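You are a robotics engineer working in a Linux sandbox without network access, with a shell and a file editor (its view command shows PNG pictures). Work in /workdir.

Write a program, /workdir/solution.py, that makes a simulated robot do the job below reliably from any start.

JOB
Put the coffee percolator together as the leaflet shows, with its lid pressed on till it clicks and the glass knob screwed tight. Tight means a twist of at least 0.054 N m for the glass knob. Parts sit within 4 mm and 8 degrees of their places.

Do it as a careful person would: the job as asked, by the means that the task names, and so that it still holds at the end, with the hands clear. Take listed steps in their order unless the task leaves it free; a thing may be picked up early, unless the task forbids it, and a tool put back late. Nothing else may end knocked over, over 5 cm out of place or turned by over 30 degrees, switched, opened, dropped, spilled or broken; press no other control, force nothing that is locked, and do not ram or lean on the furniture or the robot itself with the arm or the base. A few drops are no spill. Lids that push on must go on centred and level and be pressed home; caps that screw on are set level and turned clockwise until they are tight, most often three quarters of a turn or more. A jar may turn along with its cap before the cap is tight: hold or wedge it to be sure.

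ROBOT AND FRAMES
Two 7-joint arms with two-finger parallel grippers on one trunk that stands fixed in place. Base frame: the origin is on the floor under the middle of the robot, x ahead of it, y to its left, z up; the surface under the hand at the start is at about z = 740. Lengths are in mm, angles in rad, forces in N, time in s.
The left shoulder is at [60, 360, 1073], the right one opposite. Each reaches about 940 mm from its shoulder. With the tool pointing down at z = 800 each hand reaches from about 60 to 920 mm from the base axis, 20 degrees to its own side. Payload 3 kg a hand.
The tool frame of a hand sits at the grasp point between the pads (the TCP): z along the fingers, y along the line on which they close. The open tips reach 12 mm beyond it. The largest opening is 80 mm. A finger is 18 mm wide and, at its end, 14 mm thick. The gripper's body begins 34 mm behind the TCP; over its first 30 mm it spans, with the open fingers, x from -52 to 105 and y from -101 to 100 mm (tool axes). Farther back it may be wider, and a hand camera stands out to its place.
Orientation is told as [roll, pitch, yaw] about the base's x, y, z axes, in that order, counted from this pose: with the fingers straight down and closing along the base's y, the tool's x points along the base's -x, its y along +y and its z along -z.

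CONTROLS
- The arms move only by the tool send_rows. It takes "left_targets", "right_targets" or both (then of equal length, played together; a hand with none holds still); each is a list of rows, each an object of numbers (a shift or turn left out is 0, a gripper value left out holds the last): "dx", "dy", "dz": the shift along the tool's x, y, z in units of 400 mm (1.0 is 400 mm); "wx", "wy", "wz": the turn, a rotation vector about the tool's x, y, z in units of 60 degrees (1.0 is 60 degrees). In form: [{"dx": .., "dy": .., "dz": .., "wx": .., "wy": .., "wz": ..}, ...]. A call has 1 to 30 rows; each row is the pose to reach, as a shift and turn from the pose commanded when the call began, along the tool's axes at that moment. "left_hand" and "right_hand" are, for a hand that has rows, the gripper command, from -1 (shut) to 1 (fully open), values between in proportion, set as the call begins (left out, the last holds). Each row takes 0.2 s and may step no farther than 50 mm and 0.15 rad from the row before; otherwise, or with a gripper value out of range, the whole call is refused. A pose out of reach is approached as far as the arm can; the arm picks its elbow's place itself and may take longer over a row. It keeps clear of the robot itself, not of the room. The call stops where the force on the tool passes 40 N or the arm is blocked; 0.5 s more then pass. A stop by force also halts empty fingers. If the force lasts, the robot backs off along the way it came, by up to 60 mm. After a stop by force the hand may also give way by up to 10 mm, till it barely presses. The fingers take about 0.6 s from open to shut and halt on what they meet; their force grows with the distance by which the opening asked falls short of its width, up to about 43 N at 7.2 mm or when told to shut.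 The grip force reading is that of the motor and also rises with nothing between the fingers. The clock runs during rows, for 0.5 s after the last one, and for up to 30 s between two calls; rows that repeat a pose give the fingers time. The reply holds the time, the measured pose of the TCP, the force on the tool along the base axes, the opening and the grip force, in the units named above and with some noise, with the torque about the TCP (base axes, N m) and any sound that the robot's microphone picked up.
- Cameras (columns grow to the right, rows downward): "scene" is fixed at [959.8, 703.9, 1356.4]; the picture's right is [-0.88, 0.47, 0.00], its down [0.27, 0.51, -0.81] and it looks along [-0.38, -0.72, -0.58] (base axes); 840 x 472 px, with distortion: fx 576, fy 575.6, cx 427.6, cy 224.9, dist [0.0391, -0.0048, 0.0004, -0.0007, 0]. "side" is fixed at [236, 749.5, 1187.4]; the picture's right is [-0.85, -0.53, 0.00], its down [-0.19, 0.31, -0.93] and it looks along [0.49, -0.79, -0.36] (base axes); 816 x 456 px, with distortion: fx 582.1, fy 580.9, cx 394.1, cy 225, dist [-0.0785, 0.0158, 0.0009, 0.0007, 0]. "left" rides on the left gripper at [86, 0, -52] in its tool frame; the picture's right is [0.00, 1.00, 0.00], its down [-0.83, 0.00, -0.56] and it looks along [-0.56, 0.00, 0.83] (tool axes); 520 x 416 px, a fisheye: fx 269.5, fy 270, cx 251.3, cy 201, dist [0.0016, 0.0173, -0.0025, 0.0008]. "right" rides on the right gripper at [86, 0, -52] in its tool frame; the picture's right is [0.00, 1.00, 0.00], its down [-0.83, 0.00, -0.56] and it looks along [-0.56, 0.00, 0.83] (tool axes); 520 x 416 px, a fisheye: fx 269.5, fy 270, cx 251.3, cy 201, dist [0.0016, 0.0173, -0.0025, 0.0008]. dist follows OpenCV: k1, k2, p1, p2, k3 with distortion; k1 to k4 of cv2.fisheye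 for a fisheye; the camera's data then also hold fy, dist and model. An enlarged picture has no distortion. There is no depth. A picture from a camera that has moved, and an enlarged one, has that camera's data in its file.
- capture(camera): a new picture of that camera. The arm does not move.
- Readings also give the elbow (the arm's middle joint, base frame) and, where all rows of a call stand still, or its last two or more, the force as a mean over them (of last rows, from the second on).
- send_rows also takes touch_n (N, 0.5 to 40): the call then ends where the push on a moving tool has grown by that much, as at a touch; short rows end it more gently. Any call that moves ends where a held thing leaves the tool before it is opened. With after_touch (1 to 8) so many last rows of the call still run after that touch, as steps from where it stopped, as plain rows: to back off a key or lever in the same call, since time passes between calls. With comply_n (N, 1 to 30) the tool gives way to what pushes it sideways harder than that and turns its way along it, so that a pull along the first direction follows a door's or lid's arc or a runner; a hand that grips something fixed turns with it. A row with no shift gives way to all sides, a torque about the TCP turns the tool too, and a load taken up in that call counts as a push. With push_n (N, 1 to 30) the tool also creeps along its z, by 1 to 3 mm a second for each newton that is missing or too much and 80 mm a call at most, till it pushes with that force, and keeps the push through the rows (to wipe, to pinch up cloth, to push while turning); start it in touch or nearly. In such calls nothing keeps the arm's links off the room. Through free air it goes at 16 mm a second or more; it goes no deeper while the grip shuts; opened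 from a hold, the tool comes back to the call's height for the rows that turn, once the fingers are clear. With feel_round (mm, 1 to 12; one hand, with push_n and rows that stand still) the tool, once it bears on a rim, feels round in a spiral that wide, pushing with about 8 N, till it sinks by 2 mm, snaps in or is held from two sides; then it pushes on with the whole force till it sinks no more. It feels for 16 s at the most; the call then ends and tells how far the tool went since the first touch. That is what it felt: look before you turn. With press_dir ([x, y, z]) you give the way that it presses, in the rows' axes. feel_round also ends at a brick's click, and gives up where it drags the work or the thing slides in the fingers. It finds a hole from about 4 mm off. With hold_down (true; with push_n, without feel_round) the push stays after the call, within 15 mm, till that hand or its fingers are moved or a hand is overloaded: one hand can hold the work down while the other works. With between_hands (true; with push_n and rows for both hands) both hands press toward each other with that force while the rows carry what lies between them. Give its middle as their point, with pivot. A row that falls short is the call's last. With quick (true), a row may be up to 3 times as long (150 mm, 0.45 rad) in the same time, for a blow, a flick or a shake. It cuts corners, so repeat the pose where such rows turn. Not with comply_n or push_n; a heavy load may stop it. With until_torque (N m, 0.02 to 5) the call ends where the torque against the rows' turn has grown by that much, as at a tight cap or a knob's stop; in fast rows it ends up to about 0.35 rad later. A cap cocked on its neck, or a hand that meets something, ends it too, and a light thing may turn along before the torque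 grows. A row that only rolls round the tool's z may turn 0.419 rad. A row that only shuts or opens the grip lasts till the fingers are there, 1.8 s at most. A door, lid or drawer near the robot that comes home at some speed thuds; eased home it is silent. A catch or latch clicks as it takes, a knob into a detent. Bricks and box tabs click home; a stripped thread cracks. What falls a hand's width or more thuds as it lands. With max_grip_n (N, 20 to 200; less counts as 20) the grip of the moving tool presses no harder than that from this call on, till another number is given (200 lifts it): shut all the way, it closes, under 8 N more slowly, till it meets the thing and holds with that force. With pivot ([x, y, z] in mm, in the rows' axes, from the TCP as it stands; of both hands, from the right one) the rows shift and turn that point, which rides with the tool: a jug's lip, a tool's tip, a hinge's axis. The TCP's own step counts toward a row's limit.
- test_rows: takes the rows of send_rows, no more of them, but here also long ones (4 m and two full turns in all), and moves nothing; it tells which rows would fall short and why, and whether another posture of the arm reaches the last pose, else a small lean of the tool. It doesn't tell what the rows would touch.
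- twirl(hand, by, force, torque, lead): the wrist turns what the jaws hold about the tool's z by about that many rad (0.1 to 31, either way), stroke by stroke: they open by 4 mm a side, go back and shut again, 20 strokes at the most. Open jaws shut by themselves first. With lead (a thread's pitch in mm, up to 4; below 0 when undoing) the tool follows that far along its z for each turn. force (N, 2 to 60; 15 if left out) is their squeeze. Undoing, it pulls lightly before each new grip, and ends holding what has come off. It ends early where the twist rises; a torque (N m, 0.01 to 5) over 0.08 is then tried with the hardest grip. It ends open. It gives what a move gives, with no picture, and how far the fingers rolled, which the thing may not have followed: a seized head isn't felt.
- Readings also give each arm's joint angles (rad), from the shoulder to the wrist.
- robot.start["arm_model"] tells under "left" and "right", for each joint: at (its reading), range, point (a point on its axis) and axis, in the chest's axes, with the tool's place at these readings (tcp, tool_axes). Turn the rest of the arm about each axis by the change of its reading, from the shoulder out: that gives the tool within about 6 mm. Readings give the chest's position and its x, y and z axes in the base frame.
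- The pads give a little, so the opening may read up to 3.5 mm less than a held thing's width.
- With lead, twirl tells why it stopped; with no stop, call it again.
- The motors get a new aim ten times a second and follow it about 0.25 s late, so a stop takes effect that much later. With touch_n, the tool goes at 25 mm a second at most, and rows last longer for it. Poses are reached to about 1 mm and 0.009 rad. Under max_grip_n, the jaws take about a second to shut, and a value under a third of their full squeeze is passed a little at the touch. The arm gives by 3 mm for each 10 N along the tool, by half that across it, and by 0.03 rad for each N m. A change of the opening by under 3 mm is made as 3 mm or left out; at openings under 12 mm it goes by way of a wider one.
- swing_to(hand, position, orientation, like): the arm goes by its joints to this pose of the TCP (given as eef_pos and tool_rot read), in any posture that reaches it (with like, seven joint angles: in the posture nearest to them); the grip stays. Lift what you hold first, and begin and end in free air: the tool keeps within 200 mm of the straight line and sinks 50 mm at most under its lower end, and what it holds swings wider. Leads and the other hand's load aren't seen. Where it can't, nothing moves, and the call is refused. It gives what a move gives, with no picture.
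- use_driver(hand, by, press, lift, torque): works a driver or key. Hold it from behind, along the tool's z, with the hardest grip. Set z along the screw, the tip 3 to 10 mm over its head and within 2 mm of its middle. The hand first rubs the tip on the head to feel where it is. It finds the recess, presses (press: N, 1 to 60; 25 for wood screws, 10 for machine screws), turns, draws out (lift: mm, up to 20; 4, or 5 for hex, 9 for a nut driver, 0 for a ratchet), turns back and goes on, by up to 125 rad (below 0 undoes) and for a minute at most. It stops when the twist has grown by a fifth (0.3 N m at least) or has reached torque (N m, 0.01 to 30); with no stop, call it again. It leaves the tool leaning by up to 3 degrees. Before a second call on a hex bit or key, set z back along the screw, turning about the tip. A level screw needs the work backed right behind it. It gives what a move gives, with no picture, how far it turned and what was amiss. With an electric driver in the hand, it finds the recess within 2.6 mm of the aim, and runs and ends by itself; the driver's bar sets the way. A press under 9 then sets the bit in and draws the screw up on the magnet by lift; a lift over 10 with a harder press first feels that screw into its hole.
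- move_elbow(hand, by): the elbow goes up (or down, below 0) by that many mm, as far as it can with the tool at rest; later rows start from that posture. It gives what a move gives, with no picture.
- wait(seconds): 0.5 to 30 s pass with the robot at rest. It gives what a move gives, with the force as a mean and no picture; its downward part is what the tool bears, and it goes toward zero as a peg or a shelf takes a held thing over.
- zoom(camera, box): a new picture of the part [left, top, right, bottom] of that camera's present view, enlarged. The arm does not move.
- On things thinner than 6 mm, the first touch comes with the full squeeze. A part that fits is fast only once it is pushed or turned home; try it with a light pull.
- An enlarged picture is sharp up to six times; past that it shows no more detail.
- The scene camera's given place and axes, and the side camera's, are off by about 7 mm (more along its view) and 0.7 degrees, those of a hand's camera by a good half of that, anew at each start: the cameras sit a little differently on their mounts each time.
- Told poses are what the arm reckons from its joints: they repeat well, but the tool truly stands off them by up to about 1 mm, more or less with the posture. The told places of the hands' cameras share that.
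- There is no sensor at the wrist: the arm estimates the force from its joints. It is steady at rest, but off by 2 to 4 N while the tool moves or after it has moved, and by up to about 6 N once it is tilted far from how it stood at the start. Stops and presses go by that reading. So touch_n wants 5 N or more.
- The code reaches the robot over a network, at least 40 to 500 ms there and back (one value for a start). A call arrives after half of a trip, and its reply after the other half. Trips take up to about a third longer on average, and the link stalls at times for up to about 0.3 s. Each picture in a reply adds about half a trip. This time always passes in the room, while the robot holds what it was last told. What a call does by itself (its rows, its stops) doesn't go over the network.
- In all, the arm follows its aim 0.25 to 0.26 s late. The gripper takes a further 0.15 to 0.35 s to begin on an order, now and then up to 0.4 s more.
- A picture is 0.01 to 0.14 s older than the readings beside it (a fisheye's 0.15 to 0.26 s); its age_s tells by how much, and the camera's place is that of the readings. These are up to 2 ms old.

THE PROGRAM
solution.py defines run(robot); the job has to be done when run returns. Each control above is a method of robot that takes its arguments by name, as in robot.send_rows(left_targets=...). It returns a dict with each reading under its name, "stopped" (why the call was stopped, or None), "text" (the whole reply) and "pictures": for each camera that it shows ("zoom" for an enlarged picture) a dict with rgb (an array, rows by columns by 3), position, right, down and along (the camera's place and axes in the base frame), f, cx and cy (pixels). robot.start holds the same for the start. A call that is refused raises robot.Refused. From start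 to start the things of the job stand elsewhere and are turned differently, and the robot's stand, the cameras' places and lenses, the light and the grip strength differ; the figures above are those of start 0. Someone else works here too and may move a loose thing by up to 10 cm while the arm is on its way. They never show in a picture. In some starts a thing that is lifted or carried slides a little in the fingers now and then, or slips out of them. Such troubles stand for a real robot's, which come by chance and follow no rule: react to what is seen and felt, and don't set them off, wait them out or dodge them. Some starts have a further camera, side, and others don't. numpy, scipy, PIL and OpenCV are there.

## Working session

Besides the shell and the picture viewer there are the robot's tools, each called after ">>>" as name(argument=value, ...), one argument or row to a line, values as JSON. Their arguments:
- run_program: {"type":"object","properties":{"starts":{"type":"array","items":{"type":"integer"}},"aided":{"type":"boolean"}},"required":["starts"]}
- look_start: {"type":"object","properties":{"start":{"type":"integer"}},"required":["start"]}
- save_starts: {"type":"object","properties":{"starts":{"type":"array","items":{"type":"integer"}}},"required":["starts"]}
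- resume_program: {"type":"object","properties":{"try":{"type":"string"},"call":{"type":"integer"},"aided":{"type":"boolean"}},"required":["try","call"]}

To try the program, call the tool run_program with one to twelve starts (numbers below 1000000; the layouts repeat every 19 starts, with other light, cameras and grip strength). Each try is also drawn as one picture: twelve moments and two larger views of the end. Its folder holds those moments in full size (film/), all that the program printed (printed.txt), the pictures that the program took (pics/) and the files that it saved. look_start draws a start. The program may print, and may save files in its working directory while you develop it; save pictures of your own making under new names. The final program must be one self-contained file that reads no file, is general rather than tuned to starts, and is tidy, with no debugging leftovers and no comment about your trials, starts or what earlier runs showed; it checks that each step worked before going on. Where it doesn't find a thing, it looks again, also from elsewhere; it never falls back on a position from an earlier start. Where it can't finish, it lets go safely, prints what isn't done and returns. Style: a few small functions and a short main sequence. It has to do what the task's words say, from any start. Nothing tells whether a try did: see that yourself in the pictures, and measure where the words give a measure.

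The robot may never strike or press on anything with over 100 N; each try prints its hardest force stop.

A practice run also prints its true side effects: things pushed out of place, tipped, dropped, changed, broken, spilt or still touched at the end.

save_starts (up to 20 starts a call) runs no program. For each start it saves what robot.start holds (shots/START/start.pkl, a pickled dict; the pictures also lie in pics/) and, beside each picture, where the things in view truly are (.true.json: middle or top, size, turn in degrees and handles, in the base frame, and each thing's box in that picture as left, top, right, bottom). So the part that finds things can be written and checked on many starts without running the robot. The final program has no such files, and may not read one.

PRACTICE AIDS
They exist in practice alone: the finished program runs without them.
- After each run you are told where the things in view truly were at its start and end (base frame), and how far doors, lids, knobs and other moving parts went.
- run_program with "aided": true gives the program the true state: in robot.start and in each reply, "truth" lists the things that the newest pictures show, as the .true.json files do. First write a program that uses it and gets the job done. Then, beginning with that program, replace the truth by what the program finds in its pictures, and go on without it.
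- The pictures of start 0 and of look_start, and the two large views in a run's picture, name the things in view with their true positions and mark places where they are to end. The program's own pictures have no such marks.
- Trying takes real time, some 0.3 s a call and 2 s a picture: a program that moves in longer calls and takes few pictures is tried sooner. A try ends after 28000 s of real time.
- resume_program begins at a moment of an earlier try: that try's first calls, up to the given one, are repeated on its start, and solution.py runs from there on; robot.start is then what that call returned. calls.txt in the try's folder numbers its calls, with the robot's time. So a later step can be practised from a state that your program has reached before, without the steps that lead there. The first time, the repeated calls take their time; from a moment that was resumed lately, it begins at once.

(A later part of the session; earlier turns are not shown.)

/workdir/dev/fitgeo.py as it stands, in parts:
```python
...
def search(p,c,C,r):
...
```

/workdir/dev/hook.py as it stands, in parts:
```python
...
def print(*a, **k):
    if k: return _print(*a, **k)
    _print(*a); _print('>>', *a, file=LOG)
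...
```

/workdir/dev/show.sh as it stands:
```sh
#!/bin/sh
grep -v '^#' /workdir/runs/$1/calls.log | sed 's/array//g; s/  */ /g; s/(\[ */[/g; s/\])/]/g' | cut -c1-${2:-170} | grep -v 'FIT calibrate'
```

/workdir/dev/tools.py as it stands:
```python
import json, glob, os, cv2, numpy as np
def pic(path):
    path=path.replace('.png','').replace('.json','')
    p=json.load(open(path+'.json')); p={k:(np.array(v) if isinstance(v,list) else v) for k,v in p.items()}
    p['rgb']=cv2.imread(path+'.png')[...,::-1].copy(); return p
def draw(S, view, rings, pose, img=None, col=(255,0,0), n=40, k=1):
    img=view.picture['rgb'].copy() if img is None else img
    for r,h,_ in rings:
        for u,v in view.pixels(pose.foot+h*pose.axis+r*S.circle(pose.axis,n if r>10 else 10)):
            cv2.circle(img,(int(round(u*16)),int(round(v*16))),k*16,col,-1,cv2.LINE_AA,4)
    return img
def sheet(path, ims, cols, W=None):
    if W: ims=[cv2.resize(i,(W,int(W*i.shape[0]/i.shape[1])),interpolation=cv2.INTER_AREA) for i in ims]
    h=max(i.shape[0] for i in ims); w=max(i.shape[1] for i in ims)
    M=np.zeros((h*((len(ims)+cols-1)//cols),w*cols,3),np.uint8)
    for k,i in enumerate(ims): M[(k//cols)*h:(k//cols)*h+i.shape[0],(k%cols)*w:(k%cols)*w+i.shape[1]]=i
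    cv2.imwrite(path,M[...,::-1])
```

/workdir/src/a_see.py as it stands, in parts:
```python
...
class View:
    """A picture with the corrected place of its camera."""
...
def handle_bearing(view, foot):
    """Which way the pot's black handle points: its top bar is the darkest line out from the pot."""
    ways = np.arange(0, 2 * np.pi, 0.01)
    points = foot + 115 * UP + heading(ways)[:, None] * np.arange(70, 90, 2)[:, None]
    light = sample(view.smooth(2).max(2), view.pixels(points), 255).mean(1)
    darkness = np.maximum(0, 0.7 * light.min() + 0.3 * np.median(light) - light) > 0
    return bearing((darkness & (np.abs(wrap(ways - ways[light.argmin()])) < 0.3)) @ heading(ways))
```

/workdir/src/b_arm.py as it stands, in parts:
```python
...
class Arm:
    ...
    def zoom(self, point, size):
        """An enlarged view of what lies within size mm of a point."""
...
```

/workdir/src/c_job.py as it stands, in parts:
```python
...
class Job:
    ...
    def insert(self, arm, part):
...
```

View /workdir/dev/a.png

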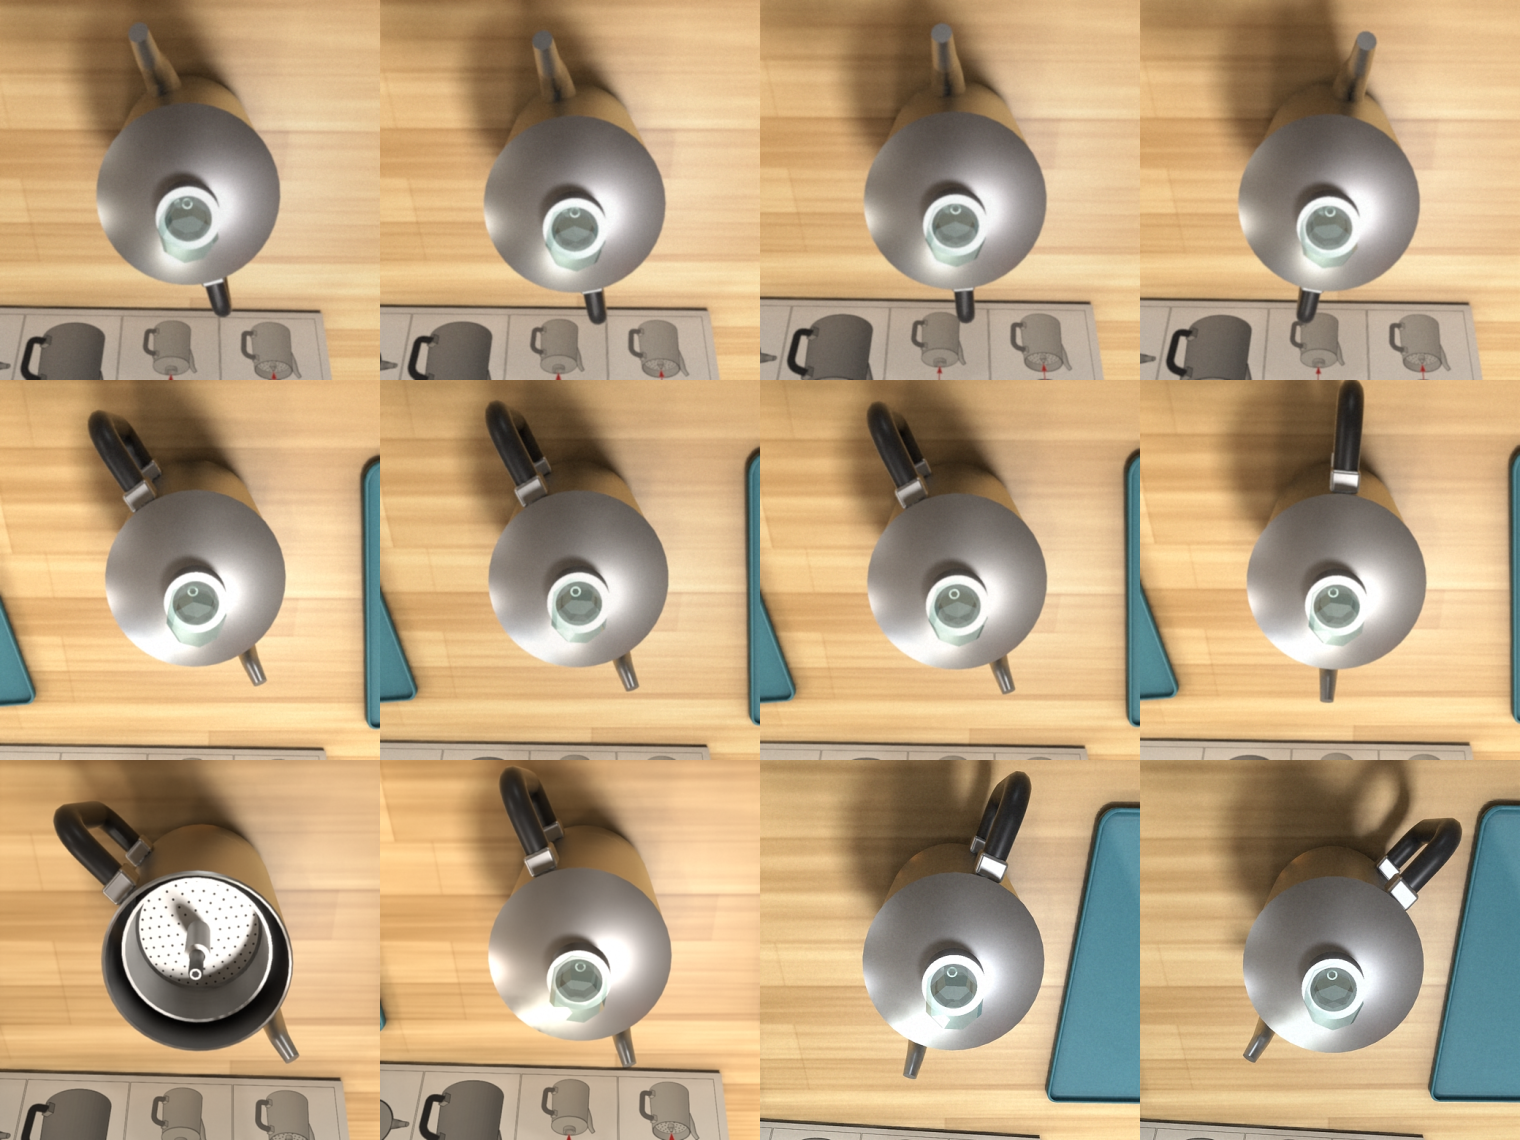

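```bash
cd /workdir; dev/show.sh 019_start65 | head -24; python3 - <<'E'
import sys,re,glob; sys.path.insert(0,'dev'); sys.path.insert(0,'src')
import a_see as S, numpy as np
from tools import *
run='019_start65'
M={'left':np.zeros(6),'right':np.zeros(6)}; zs=sorted(glob.glob(f'runs/{run}/pics/*zoom.png')); k=-1
for l in open(f'runs/{run}/calls.log'):
    if ' zoom ' in l and l[0]=='#': k+=1; side='left' if 'left' in l else 'right'; n=l.split()[0]
    if 'MOUNT' in l: M[l.split()[1]]=np.array(l.split('[')[1].split(']')[0].split(),float)
    if 'FIT recognise pot' in l and 'None' not in l:
        foot=np.array(re.search(r'array\(\[(.*?)\]',l)[1].split(','),float); foot[2]=740
        print(n,side,foot,round(np.degrees(S.handle_bearing(S.View(pic(zs[k]),M[side]),foot))))
E
grep '^#' runs/019_start65/calls.log | sed -n '225,275p' | cut -c1-210
```

```text
 FIT recognise pot [0.91] ([671.1, 6. , 740.8], [-0.3, -0.1, 100. ]) [[0.9, 0.9]] 
 MOUNT left [-2.11 -1.48 0.46 0.04 0.24 -0.37]
>> Done: calibrate the left camera
 FIT recognise pot [0.91] ([670.7, 8.9, 737.4], [-0.2, 0.2, 100. ]) [[0.9, 0.9]] 
 MOUNT right [-3.38 0.18 -2.73 -0.29 -0.26 0.69]
>> Done: calibrate the right camera
 FIT recognise pump stem [0.76, 0.34] ([590.6, 284.6, 744.7], [-0.4, 0. , 100. ]) [[0.9, 0.4, 1.0, 1.0], [0.7, 0.7, 1.0, 1.0]] 
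 FIT pick pump stem [0.77] ([590.3, 284.5, 745.3], [-0.9, 0.2, 100. ]) [[0.9, 0.3, 0.9, 1.0]] 
 FIT recognise pot [0.88] ([670.8, 4. , 739.6], [-0.4, -0. , 100. ]) [[0.9, 0.8]] 
 FIT study_load pump stem [0.65, 0.38, 0.33, 0.36] ([672.6, 2.7, 919.1], [-0.6, 0.3, 100. ]) [[0.7, 0.7, 0.2, 1.0]] 
 FIT recognise pot [0.91] ([669.9, 4.2, 740.1], [-0.3, 0.2, 100. ]) [[0.9, 1.0]] 
 FIT check tip of the stem [0.97] ([670. , 3.9, 744. ], [-0., 0., 100.]) [[0.8, 1.0]] 
>> Done: put in the pump stem
 FIT recognise basket [0.41] ('None', [572., -286., 744.]) 
 FIT recognise basket [0.81] ([707.7, 322.7, 744.7], [0.3, 0.3, 100. ]) [[1.0, 1.0, 0.5, 1.0]] 
 FIT pick basket [0.86] ([707.3, 322.9, 744.5], [1.5, 0.3, 100. ]) [[0.7, 0.9, 1.0, 1.0]] 
 FIT recognise pot [0.86] ([670.5, 3.5, 739.5], [-0.3, 0.4, 100. ]) [[0.9, 0.8]] 
 FIT insert tip of the stem [0.93] ([670.5, 3.5, 744. ], [-0., 0., 100.]) [[0.8, 0.8]] 
 FIT study_load basket [0.72, 0.47, 0.22, 0.22] ([671.5, 3.3, 921.2], [1.1, -0.1, 100. ]) [[0.6, 0.8, 0.9, 1.0]] 
 FIT recognise pot [0.9] ([670.3, 4.5, 740.1], [-0.5, -0. , 100. ]) [[0.9, 0.9]] 
 FIT check basket [0.75] ([670.1, 3.4, 806. ], [-0., 0., 100.]) [[0.8, 0.8, 0.5, 0.7]] 
>> Done: put in the basket
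 FIT recognise spreader plate [0.98] ([583.1, -285. , 745.2], [0.1, -0.3, 100. ]) [[1.0, 0.9]] 
 FIT pick spreader plate [0.97] ([583.4, -285.1, 744.9], [-0.3, 0.1, 100. ]) [[1.0, 0.7]] 
#12 left [671.1   6.  740. ] -6
#31 right [670.7   8.9 740. ] -5
#73 left [670.8   4.  740. ] -3
#87 left [669.9   4.2 740. ] -5
#114 left [670.5   3.5 740. ] -1
#128 left [670.3   4.5 740. ] -6
#150 right [670.    5.1 740. ] -12
#163 right [669.4   5.3 740. ] -5
#185 right [670.4   6.3 740. ] -30
#220 right [669.2   5.5 740. ] -9
#232 left [666.9   2.5 740. ] 17
#248 left [669.1   1.5 740. ] 16
#261 left [670.7   1.4 740. ] 15
#273 left [672.9   1.3 740. ] 12
#289 left [674.4   0.8 740. ] 10
#301 left [6.768e+02 4.000e-01 7.400e+02] 8
#317 left [ 6.782e+02 -1.000e-01  7.400e+02] 6
#330 left [680.   -3.3 740. ] -11
#225 R7.7 send_rows {'right_targets': 6, 'right_hand': 0.11} | t397.3 [673.4, 1.7, 923.7] [0.016, -0.002, 0.003] F[1.4, 0.8, -1.3] T[-0.01, 0.28, 0.04] w44.4 g0.0  
#226 R2.0 send_rows {'right_targets': 3} | t398.6 [673.5, -0.9, 950.5] [0.012, 0.009, 0.004] F[-0.9, -0.5, -0.9] T[-0.05, -0.04, -0.01] w44.4 g0.0  
#227 R1.8 send_rows {'right_targets': 2} | t399.8 [672.9, 1.6, 954.5] [0.01, 0.009, 0.004] F[-0.2, -1.1, -0.4] T[0.03, -0.04, 0.0] w44.4 g0.1  
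#228 R6.2 send_rows {'right_targets': 16} | t403.8 [422.3, -431.9, 1067.4] [0.012, 0.007, 0.002] F[0.5, -0.5, -0.8] T[0.14, 0.1, 0.14] w44.4 g0.2  
#229 R2.0 send_rows {'right_targets': 2} | t405.0 [419.9, -430.7, 1069.9] [0.01, 0.009, 0.004] F[0.6, -1.1, -0.3] T[0.19, 0.09, 0.13] w44.4 g0.0  
#230 R6.6 send_rows {'left_targets': 16} | t408.9 [675.9, 4.3, 1057.4] [-0.004, -0.007, 0.002] F[-1.7, 1.2, -1.5] T[-0.14, -0.34, 0.01] w30.4 g0.0  
#231 R1.5 send_rows {'left_targets': 1} | t409.9 [676.0, 4.8, 1057.6] [-0.004, -0.009, 0.002] F[-1.8, 0.9, -1.5] T[-0.14, -0.28, 0.01] w30.4 g0.1  
#232 R1.2 zoom {'camera': 'left', 'box': [151, 31, 355, 234]}
#233 R3.8 send_rows {'left_targets': 7, 'left_hand': 0.15} | t412.7 [667.8, 1.5, 956.9] [-0.007, -0.007, 0.752] F[0.4, -0.1, 0.0] T[0.05, 0.11, 0.17] w46.2 g0.0  
#234 R4.0 send_rows {'touch_n': 10, 'left_targets': 5} | t415.1 [668.2, 1.7, 919.7] [-0.007, -0.007, 0.751] F[-1.9, -0.9, 0.3] T[-0.04, -0.21, 0.25] w46.2 g0.1  
#235 R1.7 send_rows {'left_targets': 2} | t416.2 [667.4, 2.3, 919.6] [-0.007, -0.007, 0.751] F[-2.2, -1.0, 0.8] T[0.03, -0.24, 0.22] w46.2 g0.0  
#236 R2.2 send_rows {'left_targets': 2} | t417.4 [666.4, 2.4, 919.8] [-0.007, -0.007, 0.751] F[-0.8, 0.0, 0.7] T[0.19, -0.13, 0.16] w46.2 g0.0  
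#237 R2.0 send_rows {'left_targets': 2} | t418.5 [666.9, 3.6, 919.6] [-0.007, -0.007, 0.751] F[-0.2, -0.3, 0.4] T[-0.08, -0.17, 0.21] w46.2 g0.0  
#238 R1.9 send_rows {'left_targets': 2} | t419.7 [667.4, 2.0, 919.8] [-0.007, -0.007, 0.751] F[0.0, -0.3, 0.0] T[-0.05, -0.07, 0.13] w46.2 g0.1  
#239 R5.9 send_rows {'left_targets': 6, 'left_hand': -1.0} | t422.0 [667.3, 2.3, 919.7] [-0.007, -0.007, 0.751] F[-1.3, 0.6, -0.3] T[-0.18, -0.1, 0.18] w28.8 g28.9  
#240 R7.6 send_rows {'push_n': 12, 'left_targets': 6} | t424.0 [667.8, 2.1, 919.8] [-0.01, -0.007, 0.75] F[-4.3, 2.6, 11.4] T[-0.15, -0.02, 0.18] w28.8 g28.9  
#241 R13.8 send_rows {'push_n': 12, 'left_targets': 13} | t427.4 [668.8, 2.4, 918.3] [0.002, -0.014, -0.745] F[-1.3, 6.0, 11.3] T[-0.36, -0.11, -0.06] w28.8 g28.7  
#242 R6.5 send_rows {'left_targets': 6, 'left_hand': 0.12} | t430.1 [668.8, 2.7, 918.2] [0.002, -0.016, -0.745] F[-0.3, 1.4, 0.1] T[-0.24, -0.11, -0.04] w44.8 g0.1  
#243 R2.2 send_rows {'left_targets': 5} | t431.9 [667.2, 1.7, 936.1] [0.004, -0.007, -0.747] F[-1.0, -0.4, -1.1] T[-0.09, -0.16, -0.09] w44.8 g0.0  
#244 R1.6 send_rows {'left_targets': 2} | t433.0 [668.3, 2.7, 943.1] [0.004, -0.007, -0.745] F[0.0, 0.4, -1.0] T[-0.11, -0.04, -0.09] w44.8 g0.0  
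#245 R1.7 send_rows {'left_targets': 2} | t434.1 [668.4, 2.6, 955.2] [0.004, -0.009, -0.745] F[0.2, 2.2, -2.0] T[-0.29, 0.01, 0.07] w44.8 g0.0  
#246 R3.0 send_rows {'left_targets': 7} | t436.2 [672.1, 2.9, 1055.4] [0.0, -0.012, 0.002] F[-0.7, -0.6, -2.2] T[0.11, -0.2, -0.05] w44.8 g0.0  
#247 R1.3 send_rows {'left_targets': 1} | t437.1 [672.3, 3.0, 1055.5] [0.0, -0.012, 0.0] F[-0.6, -0.6, -2.3] T[0.12, -0.19, -0.05] w44.8 g0.0  
#248 R1.4 zoom {'camera': 'left', 'box': [148, 31, 353, 236]}
#249 R3.7 send_rows {'left_targets': 7, 'left_hand': 0.15} | t440.2 [668.5, 2.1, 954.4] [-0.005, -0.003, 0.754] F[-0.7, 1.0, -0.2] T[-0.11, -0.11, -0.04] w44.8 g0.0  
#250 R4.3 send_rows {'touch_n': 10, 'left_targets': 5} | t442.6 [668.4, 1.9, 917.8] [-0.005, -0.003, 0.752] F[-1.3, 0.7, -0.4] T[-0.1, -0.18, 0.22] w44.8 g0.1  
#251 R1.8 send_rows {'left_targets': 2} | t443.8 [669.3, 1.5, 917.5] [-0.005, -0.003, 0.752] F[-2.0, 0.2, -1.5] T[-0.13, -0.26, 0.26] w44.8 g0.1  
#252 R6.1 send_rows {'left_targets': 6, 'left_hand': -1.0} | t446.1 [669.5, 2.6, 917.6] [-0.005, -0.003, 0.752] F[-1.6, 0.6, -2.0] T[-0.06, -0.1, 0.24] w29.0 g29.2  
#253 R7.9 send_rows {'push_n': 12, 'left_targets': 6} | t448.1 [669.8, 2.4, 917.6] [-0.007, -0.004, 0.752] F[-5.4, 3.3, 11.5] T[0.04, 0.06, 0.24] w29.0 g28.9  
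#254 R15.7 send_rows {'push_n': 12, 'left_targets': 13} | t451.4 [670.9, 2.1, 916.5] [-0.002, -0.014, -0.745] F[-2.8, 1.8, 12.1] T[-0.19, 0.18, -0.05] w29.0 g29.1  
#255 R9.8 send_rows {'left_targets': 6, 'left_hand': 0.12} | t454.6 [670.8, 2.3, 916.5] [-0.002, -0.014, -0.745] F[-0.5, -1.5, -1.2] T[0.03, -0.17, 0.05] w45.0 g0.0  
#256 R2.9 send_rows {'left_targets': 5} | t456.3 [669.6, 2.4, 933.9] [0.007, -0.012, -0.745] F[-0.7, -1.0, -3.2] T[0.06, -0.04, 0.04] w45.0 g0.1  
#257 R2.2 send_rows {'left_targets': 3} | t457.7 [669.3, 1.3, 943.0] [0.007, -0.012, -0.745] F[-0.6, -0.4, -0.5] T[0.03, 0.06, -0.22] w45.0 g0.0  
#258 R1.8 send_rows {'left_targets': 2} | t458.8 [669.3, 1.5, 955.2] [0.007, -0.012, -0.745] F[0.2, 0.9, -2.3] T[-0.21, 0.07, 0.06] w45.0 g0.1  
#259 R3.7 send_rows {'left_targets': 7} | t460.9 [674.3, 2.0, 1055.2] [0.0, -0.014, -0.002] F[-1.5, -0.8, -0.9] T[-0.09, -0.3, 0.11] w45.0 g0.1  
#260 R1.3 send_rows {'left_targets': 1} | t461.9 [674.3, 2.0, 1055.0] [0.0, -0.014, -0.002] F[-1.4, -0.9, -1.0] T[-0.07, -0.3, 0.1] w45.0 g0.1  
#261 R1.2 zoom {'camera': 'left', 'box': [148, 31, 353, 236]}
#262 R4.1 send_rows {'left_targets': 7, 'left_hand': 0.15} | t464.8 [670.3, 2.0, 954.5] [-0.005, -0.005, 0.754] F[-1.0, -0.1, 0.0] T[-0.11, -0.08, 0.14] w45.0 g0.1  
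#263 R4.3 send_rows {'touch_n': 10, 'left_targets': 5} | t467.2 [670.5, 1.5, 917.3] [-0.005, -0.005, 0.752] F[-1.2, -0.9, -0.2] T[0.23, -0.13, 0.17] w45.0 g0.0  
#264 R7.6 send_rows {'left_targets': 6, 'left_hand': -1.0} | t469.6 [670.4, 1.7, 917.4] [-0.007, -0.005, 0.752] F[-2.4, 0.0, -0.1] T[0.12, -0.28, 0.17] w29.0 g28.9  
#265 R8.6 send_rows {'push_n': 12, 'left_targets': 6} | t471.6 [670.7, 1.4, 917.4] [-0.007, -0.005, 0.752] F[-6.5, 2.6, 13.2] T[0.24, -0.09, 0.17] w29.0 g29.0  
#266 R15.3 send_rows {'push_n': 12, 'left_targets': 13} | t474.9 [672.8, 1.9, 916.5] [0.001, -0.012, -0.744] F[-2.2, 3.1, 11.1] T[0.16, -0.09, 0.04] w29.0 g28.8  
#267 R8.2 send_rows {'left_targets': 6, 'left_hand': 0.12} | t477.9 [672.8, 2.1, 916.5] [0.0, -0.014, -0.744] F[-1.0, -1.7, -1.1] T[0.08, -0.03, 0.03] w45.0 g0.0  
#268 R2.3 send_rows {'left_targets': 5} | t479.6 [670.2, 1.4, 934.3] [0.004, -0.005, -0.749] F[-0.3, -0.1, -0.5] T[0.0, -0.04, 0.18] w45.0 g0.0  
#269 R1.8 send_rows {'left_targets': 3} | t481.0 [670.9, 1.5, 943.5] [0.004, -0.005, -0.749] F[0.6, -2.2, -2.1] T[0.17, -0.06, -0.04] w45.0 g0.1  
#270 R1.3 send_rows {'left_targets': 2} | t482.1 [670.5, 1.7, 954.9] [0.004, -0.004, -0.749] F[0.3, -0.3, -2.2] T[0.06, 0.03, -0.03] w45.0 g0.0  
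#271 R2.7 send_rows {'left_targets': 7} | t484.2 [676.3, 1.9, 1055.1] [0.0, -0.009, 0.0] F[-2.3, 1.5, -1.3] T[-0.15, -0.22, 0.14] w45.0 g0.1  
#272 R1.3 send_rows {'left_targets': 1} | t485.2 [676.4, 2.0, 1055.1] [0.002, -0.009, -0.002] F[-2.3, 1.4, -1.3] T[-0.15, -0.21, 0.15] w45.0 g0.1  
#273 R1.4 zoom {'camera': 'left', 'box': [148, 31, 353, 236]}
#274 R3.8 send_rows {'left_targets': 5, 'left_hand': 0.15} | t487.7 [673.6, 1.4, 955.2] [-0.007, -0.009, 0.505] F[-0.5, 1.3, 0.2] T[-0.34, -0.02, 0.05] w45.0 g0.2  
#275 R4.0 send_rows {'touch_n': 10, 'left_targets': 5} | t490.1 [673.8, 1.6, 917.5] [-0.007, -0.009, 0.503] F[-0.3, -1.2, 1.0] T[0.17, -0.08, 0.25] w45.0 g0.1  
```

```bash
cd /workdir && cat build.sh && cat src/a_see.py
```

```text
#!/bin/sh
# build.sh [dev [extra.py]]
cd /workdir
if [ "$1" = dev ]; then cat src/a_see.py src/b_arm.py src/c_job.py dev/dbg.py dev/hook.py $2 > solution.py; else cat src/a_see.py src/b_arm.py src/c_job.py > solution.py; fi
python3 -m py_compile solution.py && wc -l solution.py
"""Puts the coffee percolator together: stem, basket, plate, lid and glass knob, guided by the hand cameras."""
from collections import namedtuple

import cv2
import numpy as np
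from scipy.optimize import least_squares
from scipy.spatial.transform import Rotation

UP = np.array([0.0, 0.0, 1.0])
LEVEL = np.array([1.0, 1.0, 0.0])
TABLE = 740.0
CAMERA_AT = np.array([86.0, 0.0, -52.0])
CAMERA_AXES = np.array([[0, 1, 0], [-0.826, 0, -0.5635], [-0.5635, 0, 0.826]]).T

# All parts are round. A ring is (radius, height, +1 or -1 if it is brighter outside or inside, else 0) and a flank
# is (radius, from height, to height). The fingers hold a part at the height grip, where it is width thick.
# Put in, its foot comes to rest at seat above the table.
# A part that can topple then lies as in fallen: (height of its foot, slope of its axis, place to grip it).
Part = namedtuple("Part", "name height rings flanks grip width seat fallen", defaults=[(), 0, 0, 0, None])
Pose = namedtuple("Pose", "foot axis", defaults=[UP])
POT = Part("pot", 135, [(48.37, 135, 0), (50.43, 135, 0)])
STEM = Part("pump stem", 133, [(42, 1.5, 0), (7.8, 61, 0), (3, 133, -1), (1.8, 133, 1)], [(4, 68, 110)],
            grip=108, width=8, seat=4, fallen=(40.5, -0.28, 80))
BASKET = Part("basket", 46, [(42.9, 46, 0), (41.05, 46, 0), (7.5, 46, 0), (4.55, 46, 1)], grip=42, width=13.4, seat=66)
PLATE = Part("spreader plate", 15, [(43.93, 3, 0), (4.55, 15, 1)], grip=16.5, width=14.1, seat=112)
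LID = Part("lid", 32, [(51.9, 10, 0), (17.03, 32, 0), (12.38, 32, 1)], grip=34, width=30.9, seat=128)
KNOB = Part("glass knob", 34, [(9.7, 0, 0), (13.8, 8, 0), (14.3, 24, 0), (11.5, 30.5, 0)], [(9.7, 0, 7), (14, 8, 24)],
            grip=25, width=28.5, seat=155, fallen=(14.2, 0, 17))
STEM_TIP = Part("tip of the stem", 133, STEM.rings[2:])
CLOSED_POT = Part("pot", 159, [(radius, height + 127, sign) for radius, height, sign in LID.rings])


class Retry(Exception):
    """A step went wrong in a way that another try may mend."""


def require(condition, trouble):
    if not condition:
        raise Retry(trouble)


# ---------------------------------------------------------------- geometry

def unit(v):
    return v / (np.linalg.norm(v, axis=-1, keepdims=True) + 1e-12)


def apart(a, b):
    """The distance between two points as seen from above."""
    return np.linalg.norm((a - b) * LEVEL, axis=-1)


def heading(angle):
    return np.stack([np.cos(angle), np.sin(angle), 0 * angle], -1)


def bearing(v):
    return np.arctan2(v[1], v[0])


def wrap(angle, near=0.0):
    return near + (angle - near + np.pi) % (2 * np.pi) - np.pi


def tool_axes(angles):
    """The tool's axes as columns, from roll, pitch and yaw."""
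    return Rotation.from_euler("xyz", angles).as_matrix() * [-1, 1, -1]


def circle(axis, count):
    """Unit vectors all round an axis, or round each of many."""
    first = unit(np.cross([0.0123, 1.0, 0.0], axis))[..., None, :]
    second = np.cross(np.asarray(axis)[..., None, :], first)
    turn = np.linspace(0, 2 * np.pi, count, endpoint=False)[:, None]
    return first * np.cos(turn) + second * np.sin(turn)


def grid(middle, span, step):
    """Level points within span of the middle, in x and in y."""
    ticks = np.arange(-(span // step), span // step + 1) * step
    return middle + np.stack(np.meshgrid(ticks, ticks, [0]), -1).reshape(-1, 3)


def postures(part):
    """How a part can rest with its middle over the origin: standing, then fallen every way."""
    ways = heading(np.arange(0, 2 * np.pi, 0.14)) if part.fallen else []
    return [Pose(0 * UP)] + [Pose(part.fallen[0] * UP - part.height / 2 * way, unit(way + part.fallen[1] * UP))
                             for way in ways]


# ---------------------------------------------------------------- seeing

class View:
    """A picture with the corrected place of its camera."""

    def __init__(self, picture, mount):
        self.picture = picture
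        told = np.column_stack([picture[k] for k in ("right", "down", "along")])
        self.origin = picture["position"] + told @ mount[:3]
        self.axes = told @ Rotation.from_rotvec(mount[3:] / 100).as_matrix()
        self.centre = np.array([picture["cx"], picture["cy"]])
        self.focal = np.array([picture["f"], picture.get("fy", picture["f"])])

    def pixels(self, points):
        q = (points - self.origin) @ self.axes
        if self.picture.get("model") != "fisheye":
            return q[..., :2] / np.maximum(q[..., 2:], 1) * self.focal + self.centre
        off = np.hypot(q[..., :1], q[..., 1:2]) + 1e-9
        angle = np.arctan2(off, q[..., 2:])
        angle = angle * np.polyval([*self.picture["dist"][3::-1], 1], angle ** 2)
        return q[..., :2] / off * angle * self.focal + self.centre

    def rays(self, pixels):
        return np.c_[(pixels - self.centre) / self.focal, np.ones(len(pixels))] @ self.axes.T

    def scale(self, point):
        """Pixels to a millimetre."""
        return self.focal[0] / np.linalg.norm(point - self.origin)

    def smooth(self, blur):
        return cv2.GaussianBlur(self.picture["rgb"].astype(np.float32), (0, 0), blur)

    def tint(self, blur):
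        """Above 0 where it is bluish, below 0 where reddish. Glass shows in it, shadows hardly do."""
        image = self.smooth(blur) + 8
        return np.log(image[..., 2] / image[..., 0])

    def grain(self, blur, part):
        """Edge directions as complex numbers of doubled angle, about 1 long on any clear edge."""
        image = 180 * self.tint(blur) if part is KNOB else self.smooth(blur)
        slope = np.atleast_3d(cv2.Sobel(image, -1, 1, 0) + 1j * cv2.Sobel(image, -1, 0, 1))
        grain = (slope ** 2).sum(2) * (blur / 8) ** 2
        return grain / (np.abs(grain) + 60)


def sample(image, pixels, outside=0):
    u, v = np.moveaxis(np.clip(pixels + 1.5, 0, np.array(image.shape[::-1]) + 1).astype(int), -1, 0)
    return np.pad(image, 1, constant_values=outside)[v, u]


def agreement(view, grain, part, feet, axes):
    """For many poses at once: how well the picture's edges follow the part's outline (1 at best)."""
    feet, spine = feet[:, None], axes[..., None, :]
    aside = unit(np.cross(spine, feet - view.origin))
    curves = [feet + height * spine + radius * circle(axes, 12 + int(radius / 2)) for radius, height, _ in part.rings]
    curves += [feet + np.linspace(low, high, 6)[:, None] * spine + side * radius * aside
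               for radius, low, high in part.flanks for side in (-1, 1)]
    scores, weights = [], []
    for pixels in map(view.pixels, curves):
        along = np.gradient(pixels @ [1, -1j], axis=1) + 1e-9
        scores.append(-(sample(grain, pixels) * (along / np.abs(along)) ** 2).real.mean(1))
        weights.append(np.abs(along).sum(1) ** 0.5)
    return np.average(scores, 0, weights)


def judge(views, part, near, blur):
    """A function that gives the mean agreement of poses in these views, blurred by that many mm."""
    grains = [view.grain(max(1.1, blur * view.scale(near)), part) for view in views]
    return lambda feet, axes: np.mean([agreement(*both, part, feet, axes) for both in zip(views, grains)], 0)


def glassiness(view, middles):
    """For many places at once: how much greyer a knob-sized spot is than the wood or tray all round it."""
    colour = np.abs(view.tint(2.5 * view.scale(middles.mean(0))))
    around = circle(unit(middles - view.origin), 12)
    inner, outer = (sample(colour, view.pixels(middles[:, None] + r * around), np.nan) for r in (8, 23))
    return np.nan_to_num(np.percentile(outer, 20, 1) - np.percentile(inner, 80, 1), nan=-1)


def likeness(view, part, places, fallen):
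    """How much each of many places on the table looks like the part, from afar."""
    if part is KNOB:
        return glassiness(view, places + 15 * UP)
    score = judge([view], part, places.mean(0), 1.6)
    poses = postures(part)[1::2] if fallen else postures(part)[:1]
    return np.max([score(places + pose.foot, pose.axis) for pose in poses], 0)


def polish(views, part, pose, shift, lean):
    """Search about a pose, coarse to fine, within shift (mm, by axis) and lean (rad). Gives agreement and pose."""
    random = np.random.default_rng(0)
    spread = np.r_[shift, lean, lean]
    best = np.zeros((1, 5))

    def poses(x):
        axes = unit(pose.axis + x[:, 3:] @ circle(pose.axis, 4)[:2])
        return pose.foot + x[:, :3] + part.grip * (pose.axis - axes), axes

    for share, blur in ((1, 1.6), (0.25, 0.9), (0.08, 0.5), (0.03, 0.5 if part is KNOB else 0.3)):
        tries = best[random.integers(len(best), size=4000)] + random.uniform(-1, 1, (4000, 5)) * spread * share
        tries = np.clip(np.r_[best, tries], -spread, spread)
        scores = judge(views, part, pose.foot + part.height * pose.axis, blur)(*poses(tries))
        best = tries[np.argsort(-scores)[:12]]
    return scores.max(), Pose(*(x[0] for x in poses(best)))


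def edge_pixels(view, ring, pose, width):
    """Where the picture shows the ring's edge, at up to 90 places round it."""
    radius, height, sign = ring
    across = np.arange(-2 * width - 0.3, 2 * width + 0.3, 0.05)
    points = pose.foot + height * pose.axis + circle(pose.axis, 90)[:, None] * (radius + across)[:, None]
    profile = cv2.remap(view.smooth(1.0), view.pixels(points).astype(np.float32), None, cv2.INTER_CUBIC)
    step = profile[:, 8:] - profile[:, :-8]
    strength = sign * step.mean(2) if sign else np.abs(step).mean(2)
    crest = (strength > 4) & (strength >= np.roll(strength, 1, 1)) & (strength >= np.roll(strength, -1, 1))
    crest[:, [0, -1]] = False
    weight = crest * strength * np.exp(-(across[4:-4] / width) ** 2 / 2)
    return view.pixels(points[np.arange(90), weight.argmax(1) + 4][crest.any(1)])


def misses(view, ring, pixels, pose):
    """How far these pixels lie outside the ring, in its plane."""
    rays, middle = view.rays(pixels), pose.foot + ring[1] * pose.axis
    hits = view.origin + rays * ((middle - view.origin) @ pose.axis / (rays @ pose.axis))[:, None]
    return np.linalg.norm(hits - middle, axis=1) - ring[0]


def sharpen(views, part, near, shift, lean):
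    """Lay the rings of a standing steel part exactly on the edges in the pictures."""
    free = np.r_[shift, lean * 50, lean * 50] + 1e-3

    def pose(x):
        return Pose(near.foot + x[:3], unit(near.axis + x[3:] / 50 @ circle(near.axis, 4)[:2]))

    x = np.zeros(5)
    for width in (0.8, 0.5, 0.5):
        edges = [(view, ring, edge_pixels(view, ring, pose(x), width)) for view in views for ring in part.rings]
        x = least_squares(lambda x: np.concatenate([misses(*edge, pose(x)) for edge in edges] + [x / free]), x,
                          loss="cauchy", f_scale=0.25).x
    return pose(x)


def fit(views, part, guesses, shift, lean):
    """The part's pose near one of the guesses, or None if the pictures don't show it there."""
    score, pose = max((polish(views, part, guess, shift, lean) for guess in guesses), key=lambda found: found[0])
    if score < (0.2 if part is KNOB else 0.42):
        return None
    return pose if part is KNOB or pose.axis[2] < 0.8 else sharpen(views, part, pose, shift, lean)


def recognise(views, part, place):
    """The pose of a part that stands or lies within some 20 mm of a place, or a little higher, or None."""
    score, places, poses = judge(views, part, place, 1.2), grid(place + 4 * UP, 21, 1.5), postures(part)
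    scores = np.array([score(places + pose.foot, pose.axis) for pose in poses])
    kinds = [0, 1 + scores[1:].max(1).argmax()] if part.fallen else [0]
    guesses = [Pose(places[scores[k].argmax()] + poses[k].foot, poses[k].axis) for k in kinds]
    return fit(views, part, guesses, (4, 4, 7), 0.15 if part.grip else 0.005)


def handle_bearing(view, foot):
    """Which way the pot's black handle points: its top bar is the darkest line out from the pot."""
    ways = np.arange(0, 2 * np.pi, 0.01)
    points = foot + 115 * UP + heading(ways)[:, None] * np.arange(70, 90, 2)[:, None]
    light = sample(view.smooth(2).max(2), view.pixels(points), 255).mean(1)
    darkness = np.maximum(0, 0.7 * light.min() + 0.3 * np.median(light) - light) > 0
    return bearing((darkness & (np.abs(wrap(ways - ways[light.argmin()])) < 0.3)) @ heading(ways))
```

```bash
cd /workdir && cat src/b_arm.py
```

```text
# ---------------------------------------------------------------- moving

class Arm:
    """One arm with its hand camera. A held part is load, and held is its pose in the tool's frame."""

    def __init__(self, robot, side):
        self.robot, self.side, self.mount = robot, side, np.zeros(6)
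        self.shoulder = np.add(robot.start["chest position"], robot.start["arm_model"][side]["point"][0])
        self.outward = np.sign(self.shoulder[1])
        self.load, self.held, self.heard = None, None, ""
        self.read(robot.start, np.zeros(6))

    def read(self, reply, goal):
        """Take in a reply. Tells whether the tool is at the goal (x, y, z, roll, pitch, yaw)."""
        self.pos = np.array(reply[self.side + "_eef_pos"])
        self.angles = wrap(np.array(reply[self.side + "_tool_rot"]), goal[3:])
        self.axes = tool_axes(self.angles)
        self.width = reply[self.side + "_grip_width"]
        self.heard += str(reply.get("heard") or "")
        placed = np.linalg.norm(self.pos - goal[:3]) < 3 and not reply.get("stopped")
        turned = Rotation.from_matrix(self.axes.T @ tool_axes(goal[3:])).magnitude() < 0.025
        self.aim = np.r_[goal[:3] if placed else self.pos, goal[3:] if turned else self.angles]
        return placed and turned

    def send(self, path, opening=None, **options):
        """One call along a path of poses. Tells whether it was stopped."""
        frame = tool_axes(self.aim[3:])
        rows = [np.r_[(pose[:3] - self.aim[:3]) @ frame / 400,
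                      Rotation.from_matrix(frame.T @ tool_axes(pose[3:])).as_rotvec() / np.radians(60)] for pose in path]
        options[self.side + "_targets"] = [dict(zip(("dx", "dy", "dz", "wx", "wy", "wz"), row.tolist())) for row in rows]
        if opening is not None:
            options[self.side + "_hand"] = opening / 40 - 1
        reply = self.robot.send_rows(**options)
        self.arrived = self.read(reply, path[-1])
        if self.load and self.width < 3:
            name, self.load = self.load.name, None
            raise Retry(f"the {name} slipped out of the fingers")
        return bool(reply["stopped"])

    def move(self, pos=None, angles=None, step=35, **options):
        """Go straight to a pose in rows of step mm. Tells whether it was stopped on the way."""
        goal = np.r_[self.aim[:3] if pos is None else pos, self.aim[3:] if angles is None else angles]
        way = goal - self.aim
        count = int(np.ceil(max(np.linalg.norm(way[:3]) / step, np.abs(way[3:]).sum() / 0.13, 1)))
        path = [*np.linspace(self.aim, goal, count + 1)[1:], goal]
        while len(path) > 22:
            if self.send(path[:20], **options) or not self.arrived:
                return True
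            path = path[20:]
        return self.send(path, **options)

    def go(self, pos=None, angles=None, **options):
        """A move that has to arrive."""
        for _ in range(3):
            require(not self.move(pos, angles, **options), f"the {self.side} hand met something on its way")
            if self.arrived:
                return
        raise Retry(f"the {self.side} hand didn't get to its place")

    def stand(self, rows=6, **options):
        return self.send([self.aim] * rows, **options)

    def lower(self, height, force=8):
        """Go down gently to a height. Tells whether it touched something before."""
        return self.move(np.r_[self.aim[:2], height], step=7, touch_n=force)

    def safe_height(self, angles=(0, 0, 0)):
        """From here up, the hand and its load pass over everything on the table."""
        below = -self.held.foot @ tool_axes(angles)[2] if self.load else 0
        return TABLE + 180 + max(35, below) + 70 * abs(np.sin(angles[1]))

    def rise(self):
        height = self.safe_height(self.aim[3:])
        if self.pos[2] < height - 35:
            self.go(self.aim[:3] + 25 * UP, step=8)
        if self.pos[2] < height - 8:
            self.go(self.reachable(np.r_[self.aim[:2], height], self.aim[3:]), step=25)

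    def travel(self, pos, angles=(0, 0, 0), **options):
        """Up, across and gently down to a pose."""
        self.rise()
        height = max(pos[2], self.safe_height(angles))
        self.go(self.reachable(np.r_[pos[:2], height], angles), angles, **options)
        if pos[2] < height - 1:
            self.go(pos, step=10, touch_n=10)

    def park(self):
        home = np.array([420, 430 * self.outward, 1070])
        if np.linalg.norm(self.pos - home) > 10:
            self.travel(home)

    def steer(self, offset, target):
        """Bring a point that rides with the tool over the target, by the measured pose."""
        for _ in range(4):
            miss = (target - self.pos - self.axes @ offset) * LEVEL
            if np.linalg.norm(miss) < 0.5:
                break
            self.move(self.aim[:3] + miss)

    def overreach(self, pos, angles=(0, 0, 0)):
        """By how much the wrist would be too far from the shoulder."""
        axes = tool_axes(angles)
        wrist = (pos - 207 * axes[:, 2] - self.shoulder) @ axes
        return np.hypot(np.hypot(*wrist[:2]) - 88, wrist[2]) - 708

    def reachable(self, pos, angles=(0, 0, 0), spare=0):
        """The place, drawn toward the shoulder till the arm gets there."""
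        while self.overreach(pos, angles) > -spare and apart(pos, self.shoulder) > 300:
            pos = pos + 2 * unit((self.shoulder - pos) * LEVEL)
        return pos

    def carried(self):
        return Pose(self.pos + self.axes @ self.held.foot, self.axes @ self.held.axis)

    def hold(self, part, pose):
        """Note how the part lies in the hand. The jaws keep it in their middle plane."""
        self.load = part
        self.held = Pose((pose.foot - self.pos) @ self.axes * [1, 0, 1], unit(pose.axis @ self.axes * [1, 0, 1]))

    def study_load(self):
        """See whether a steel part has slid in the fingers."""
        pose = self.carried()
        view = self.zoom(pose.foot + self.load.height / 2 * pose.axis, 80)
        guesses = [Pose(pose.foot - slide * UP, pose.axis) for slide in (0, 9, 18, 27)]
        seen = fit([view], self.load, guesses, (6, 3, 5), 0.15)
        if seen:
            self.held = Pose((seen.foot - self.pos) @ self.axes, seen.axis @ self.axes)

    def upright(self):
        """The tool's angles that stand the load upright. For one that was lying, the hand comes from its own side."""
        x, y, z = self.held.axis
        pitch = np.arctan2(x, -z)
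        return np.array([0, min(pitch, 1.36), self.outward * np.pi / 2 if pitch > 0.8 else 0])

    def set_on(self, place, clearance):
        """Lower the load upright from that far above a place. Tells how far above it its foot came to rest."""
        angles = self.upright()
        offset = tool_axes(angles) @ self.held.foot
        self.travel(place + clearance * UP - offset, angles)
        self.steer(self.held.foot, place)
        self.lower(place[2] - offset[2] - 8)
        return self.carried().foot[2] - place[2]

    def release(self):
        self.load = None
        self.stand(opening=min(80, self.width + 16))

    def zoom(self, point, size):
        """An enlarged view of what lies within size mm of a point."""
        lens = self.robot.start["pictures"][self.side]
        q = (point - self.pos - self.axes @ CAMERA_AT) @ self.axes @ CAMERA_AXES
        middle = unit(q[:2]) * np.arccos(unit(q)[2]) * lens["f"] + [lens["cx"], lens["cy"]]
        half = np.clip(lens["f"] * np.arctan(size / np.linalg.norm(q)), 44, 200)
        middle = np.clip(middle, half, np.array(lens["rgb"].shape[1::-1]) - 1 - half)
        box = np.r_[middle - half, middle + half].astype(int).tolist()
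        self.stand(1)
        return View(self.robot.zoom(camera=self.side, box=box)["pictures"]["zoom"], self.mount)

    def look(self, point, size, distance=230, yaw=0.0, aside=(0, -0.25)):
        """Bring the camera about that far from a point, with the point aside of the picture's middle, and zoom."""
        axes = tool_axes((0, 0, yaw))
        sight = axes @ CAMERA_AXES @ unit(np.r_[(-0.6 * self.outward, -0.15) if self.load else aside, 1.0])
        height = self.safe_height() - CAMERA_AT[2] - point[2]
        pos = point - max(distance, height / -sight[2]) * sight - axes @ CAMERA_AT
        self.travel(self.reachable(pos, spare=10), (0, 0, yaw))
        return self.zoom(point, size)

    def overview(self, spot):
        self.travel(np.array([spot[0], spot[1] * self.outward, 1080]))
        self.stand(1)
        return View(self.robot.capture(camera=self.side)["pictures"][self.side], self.mount)
```

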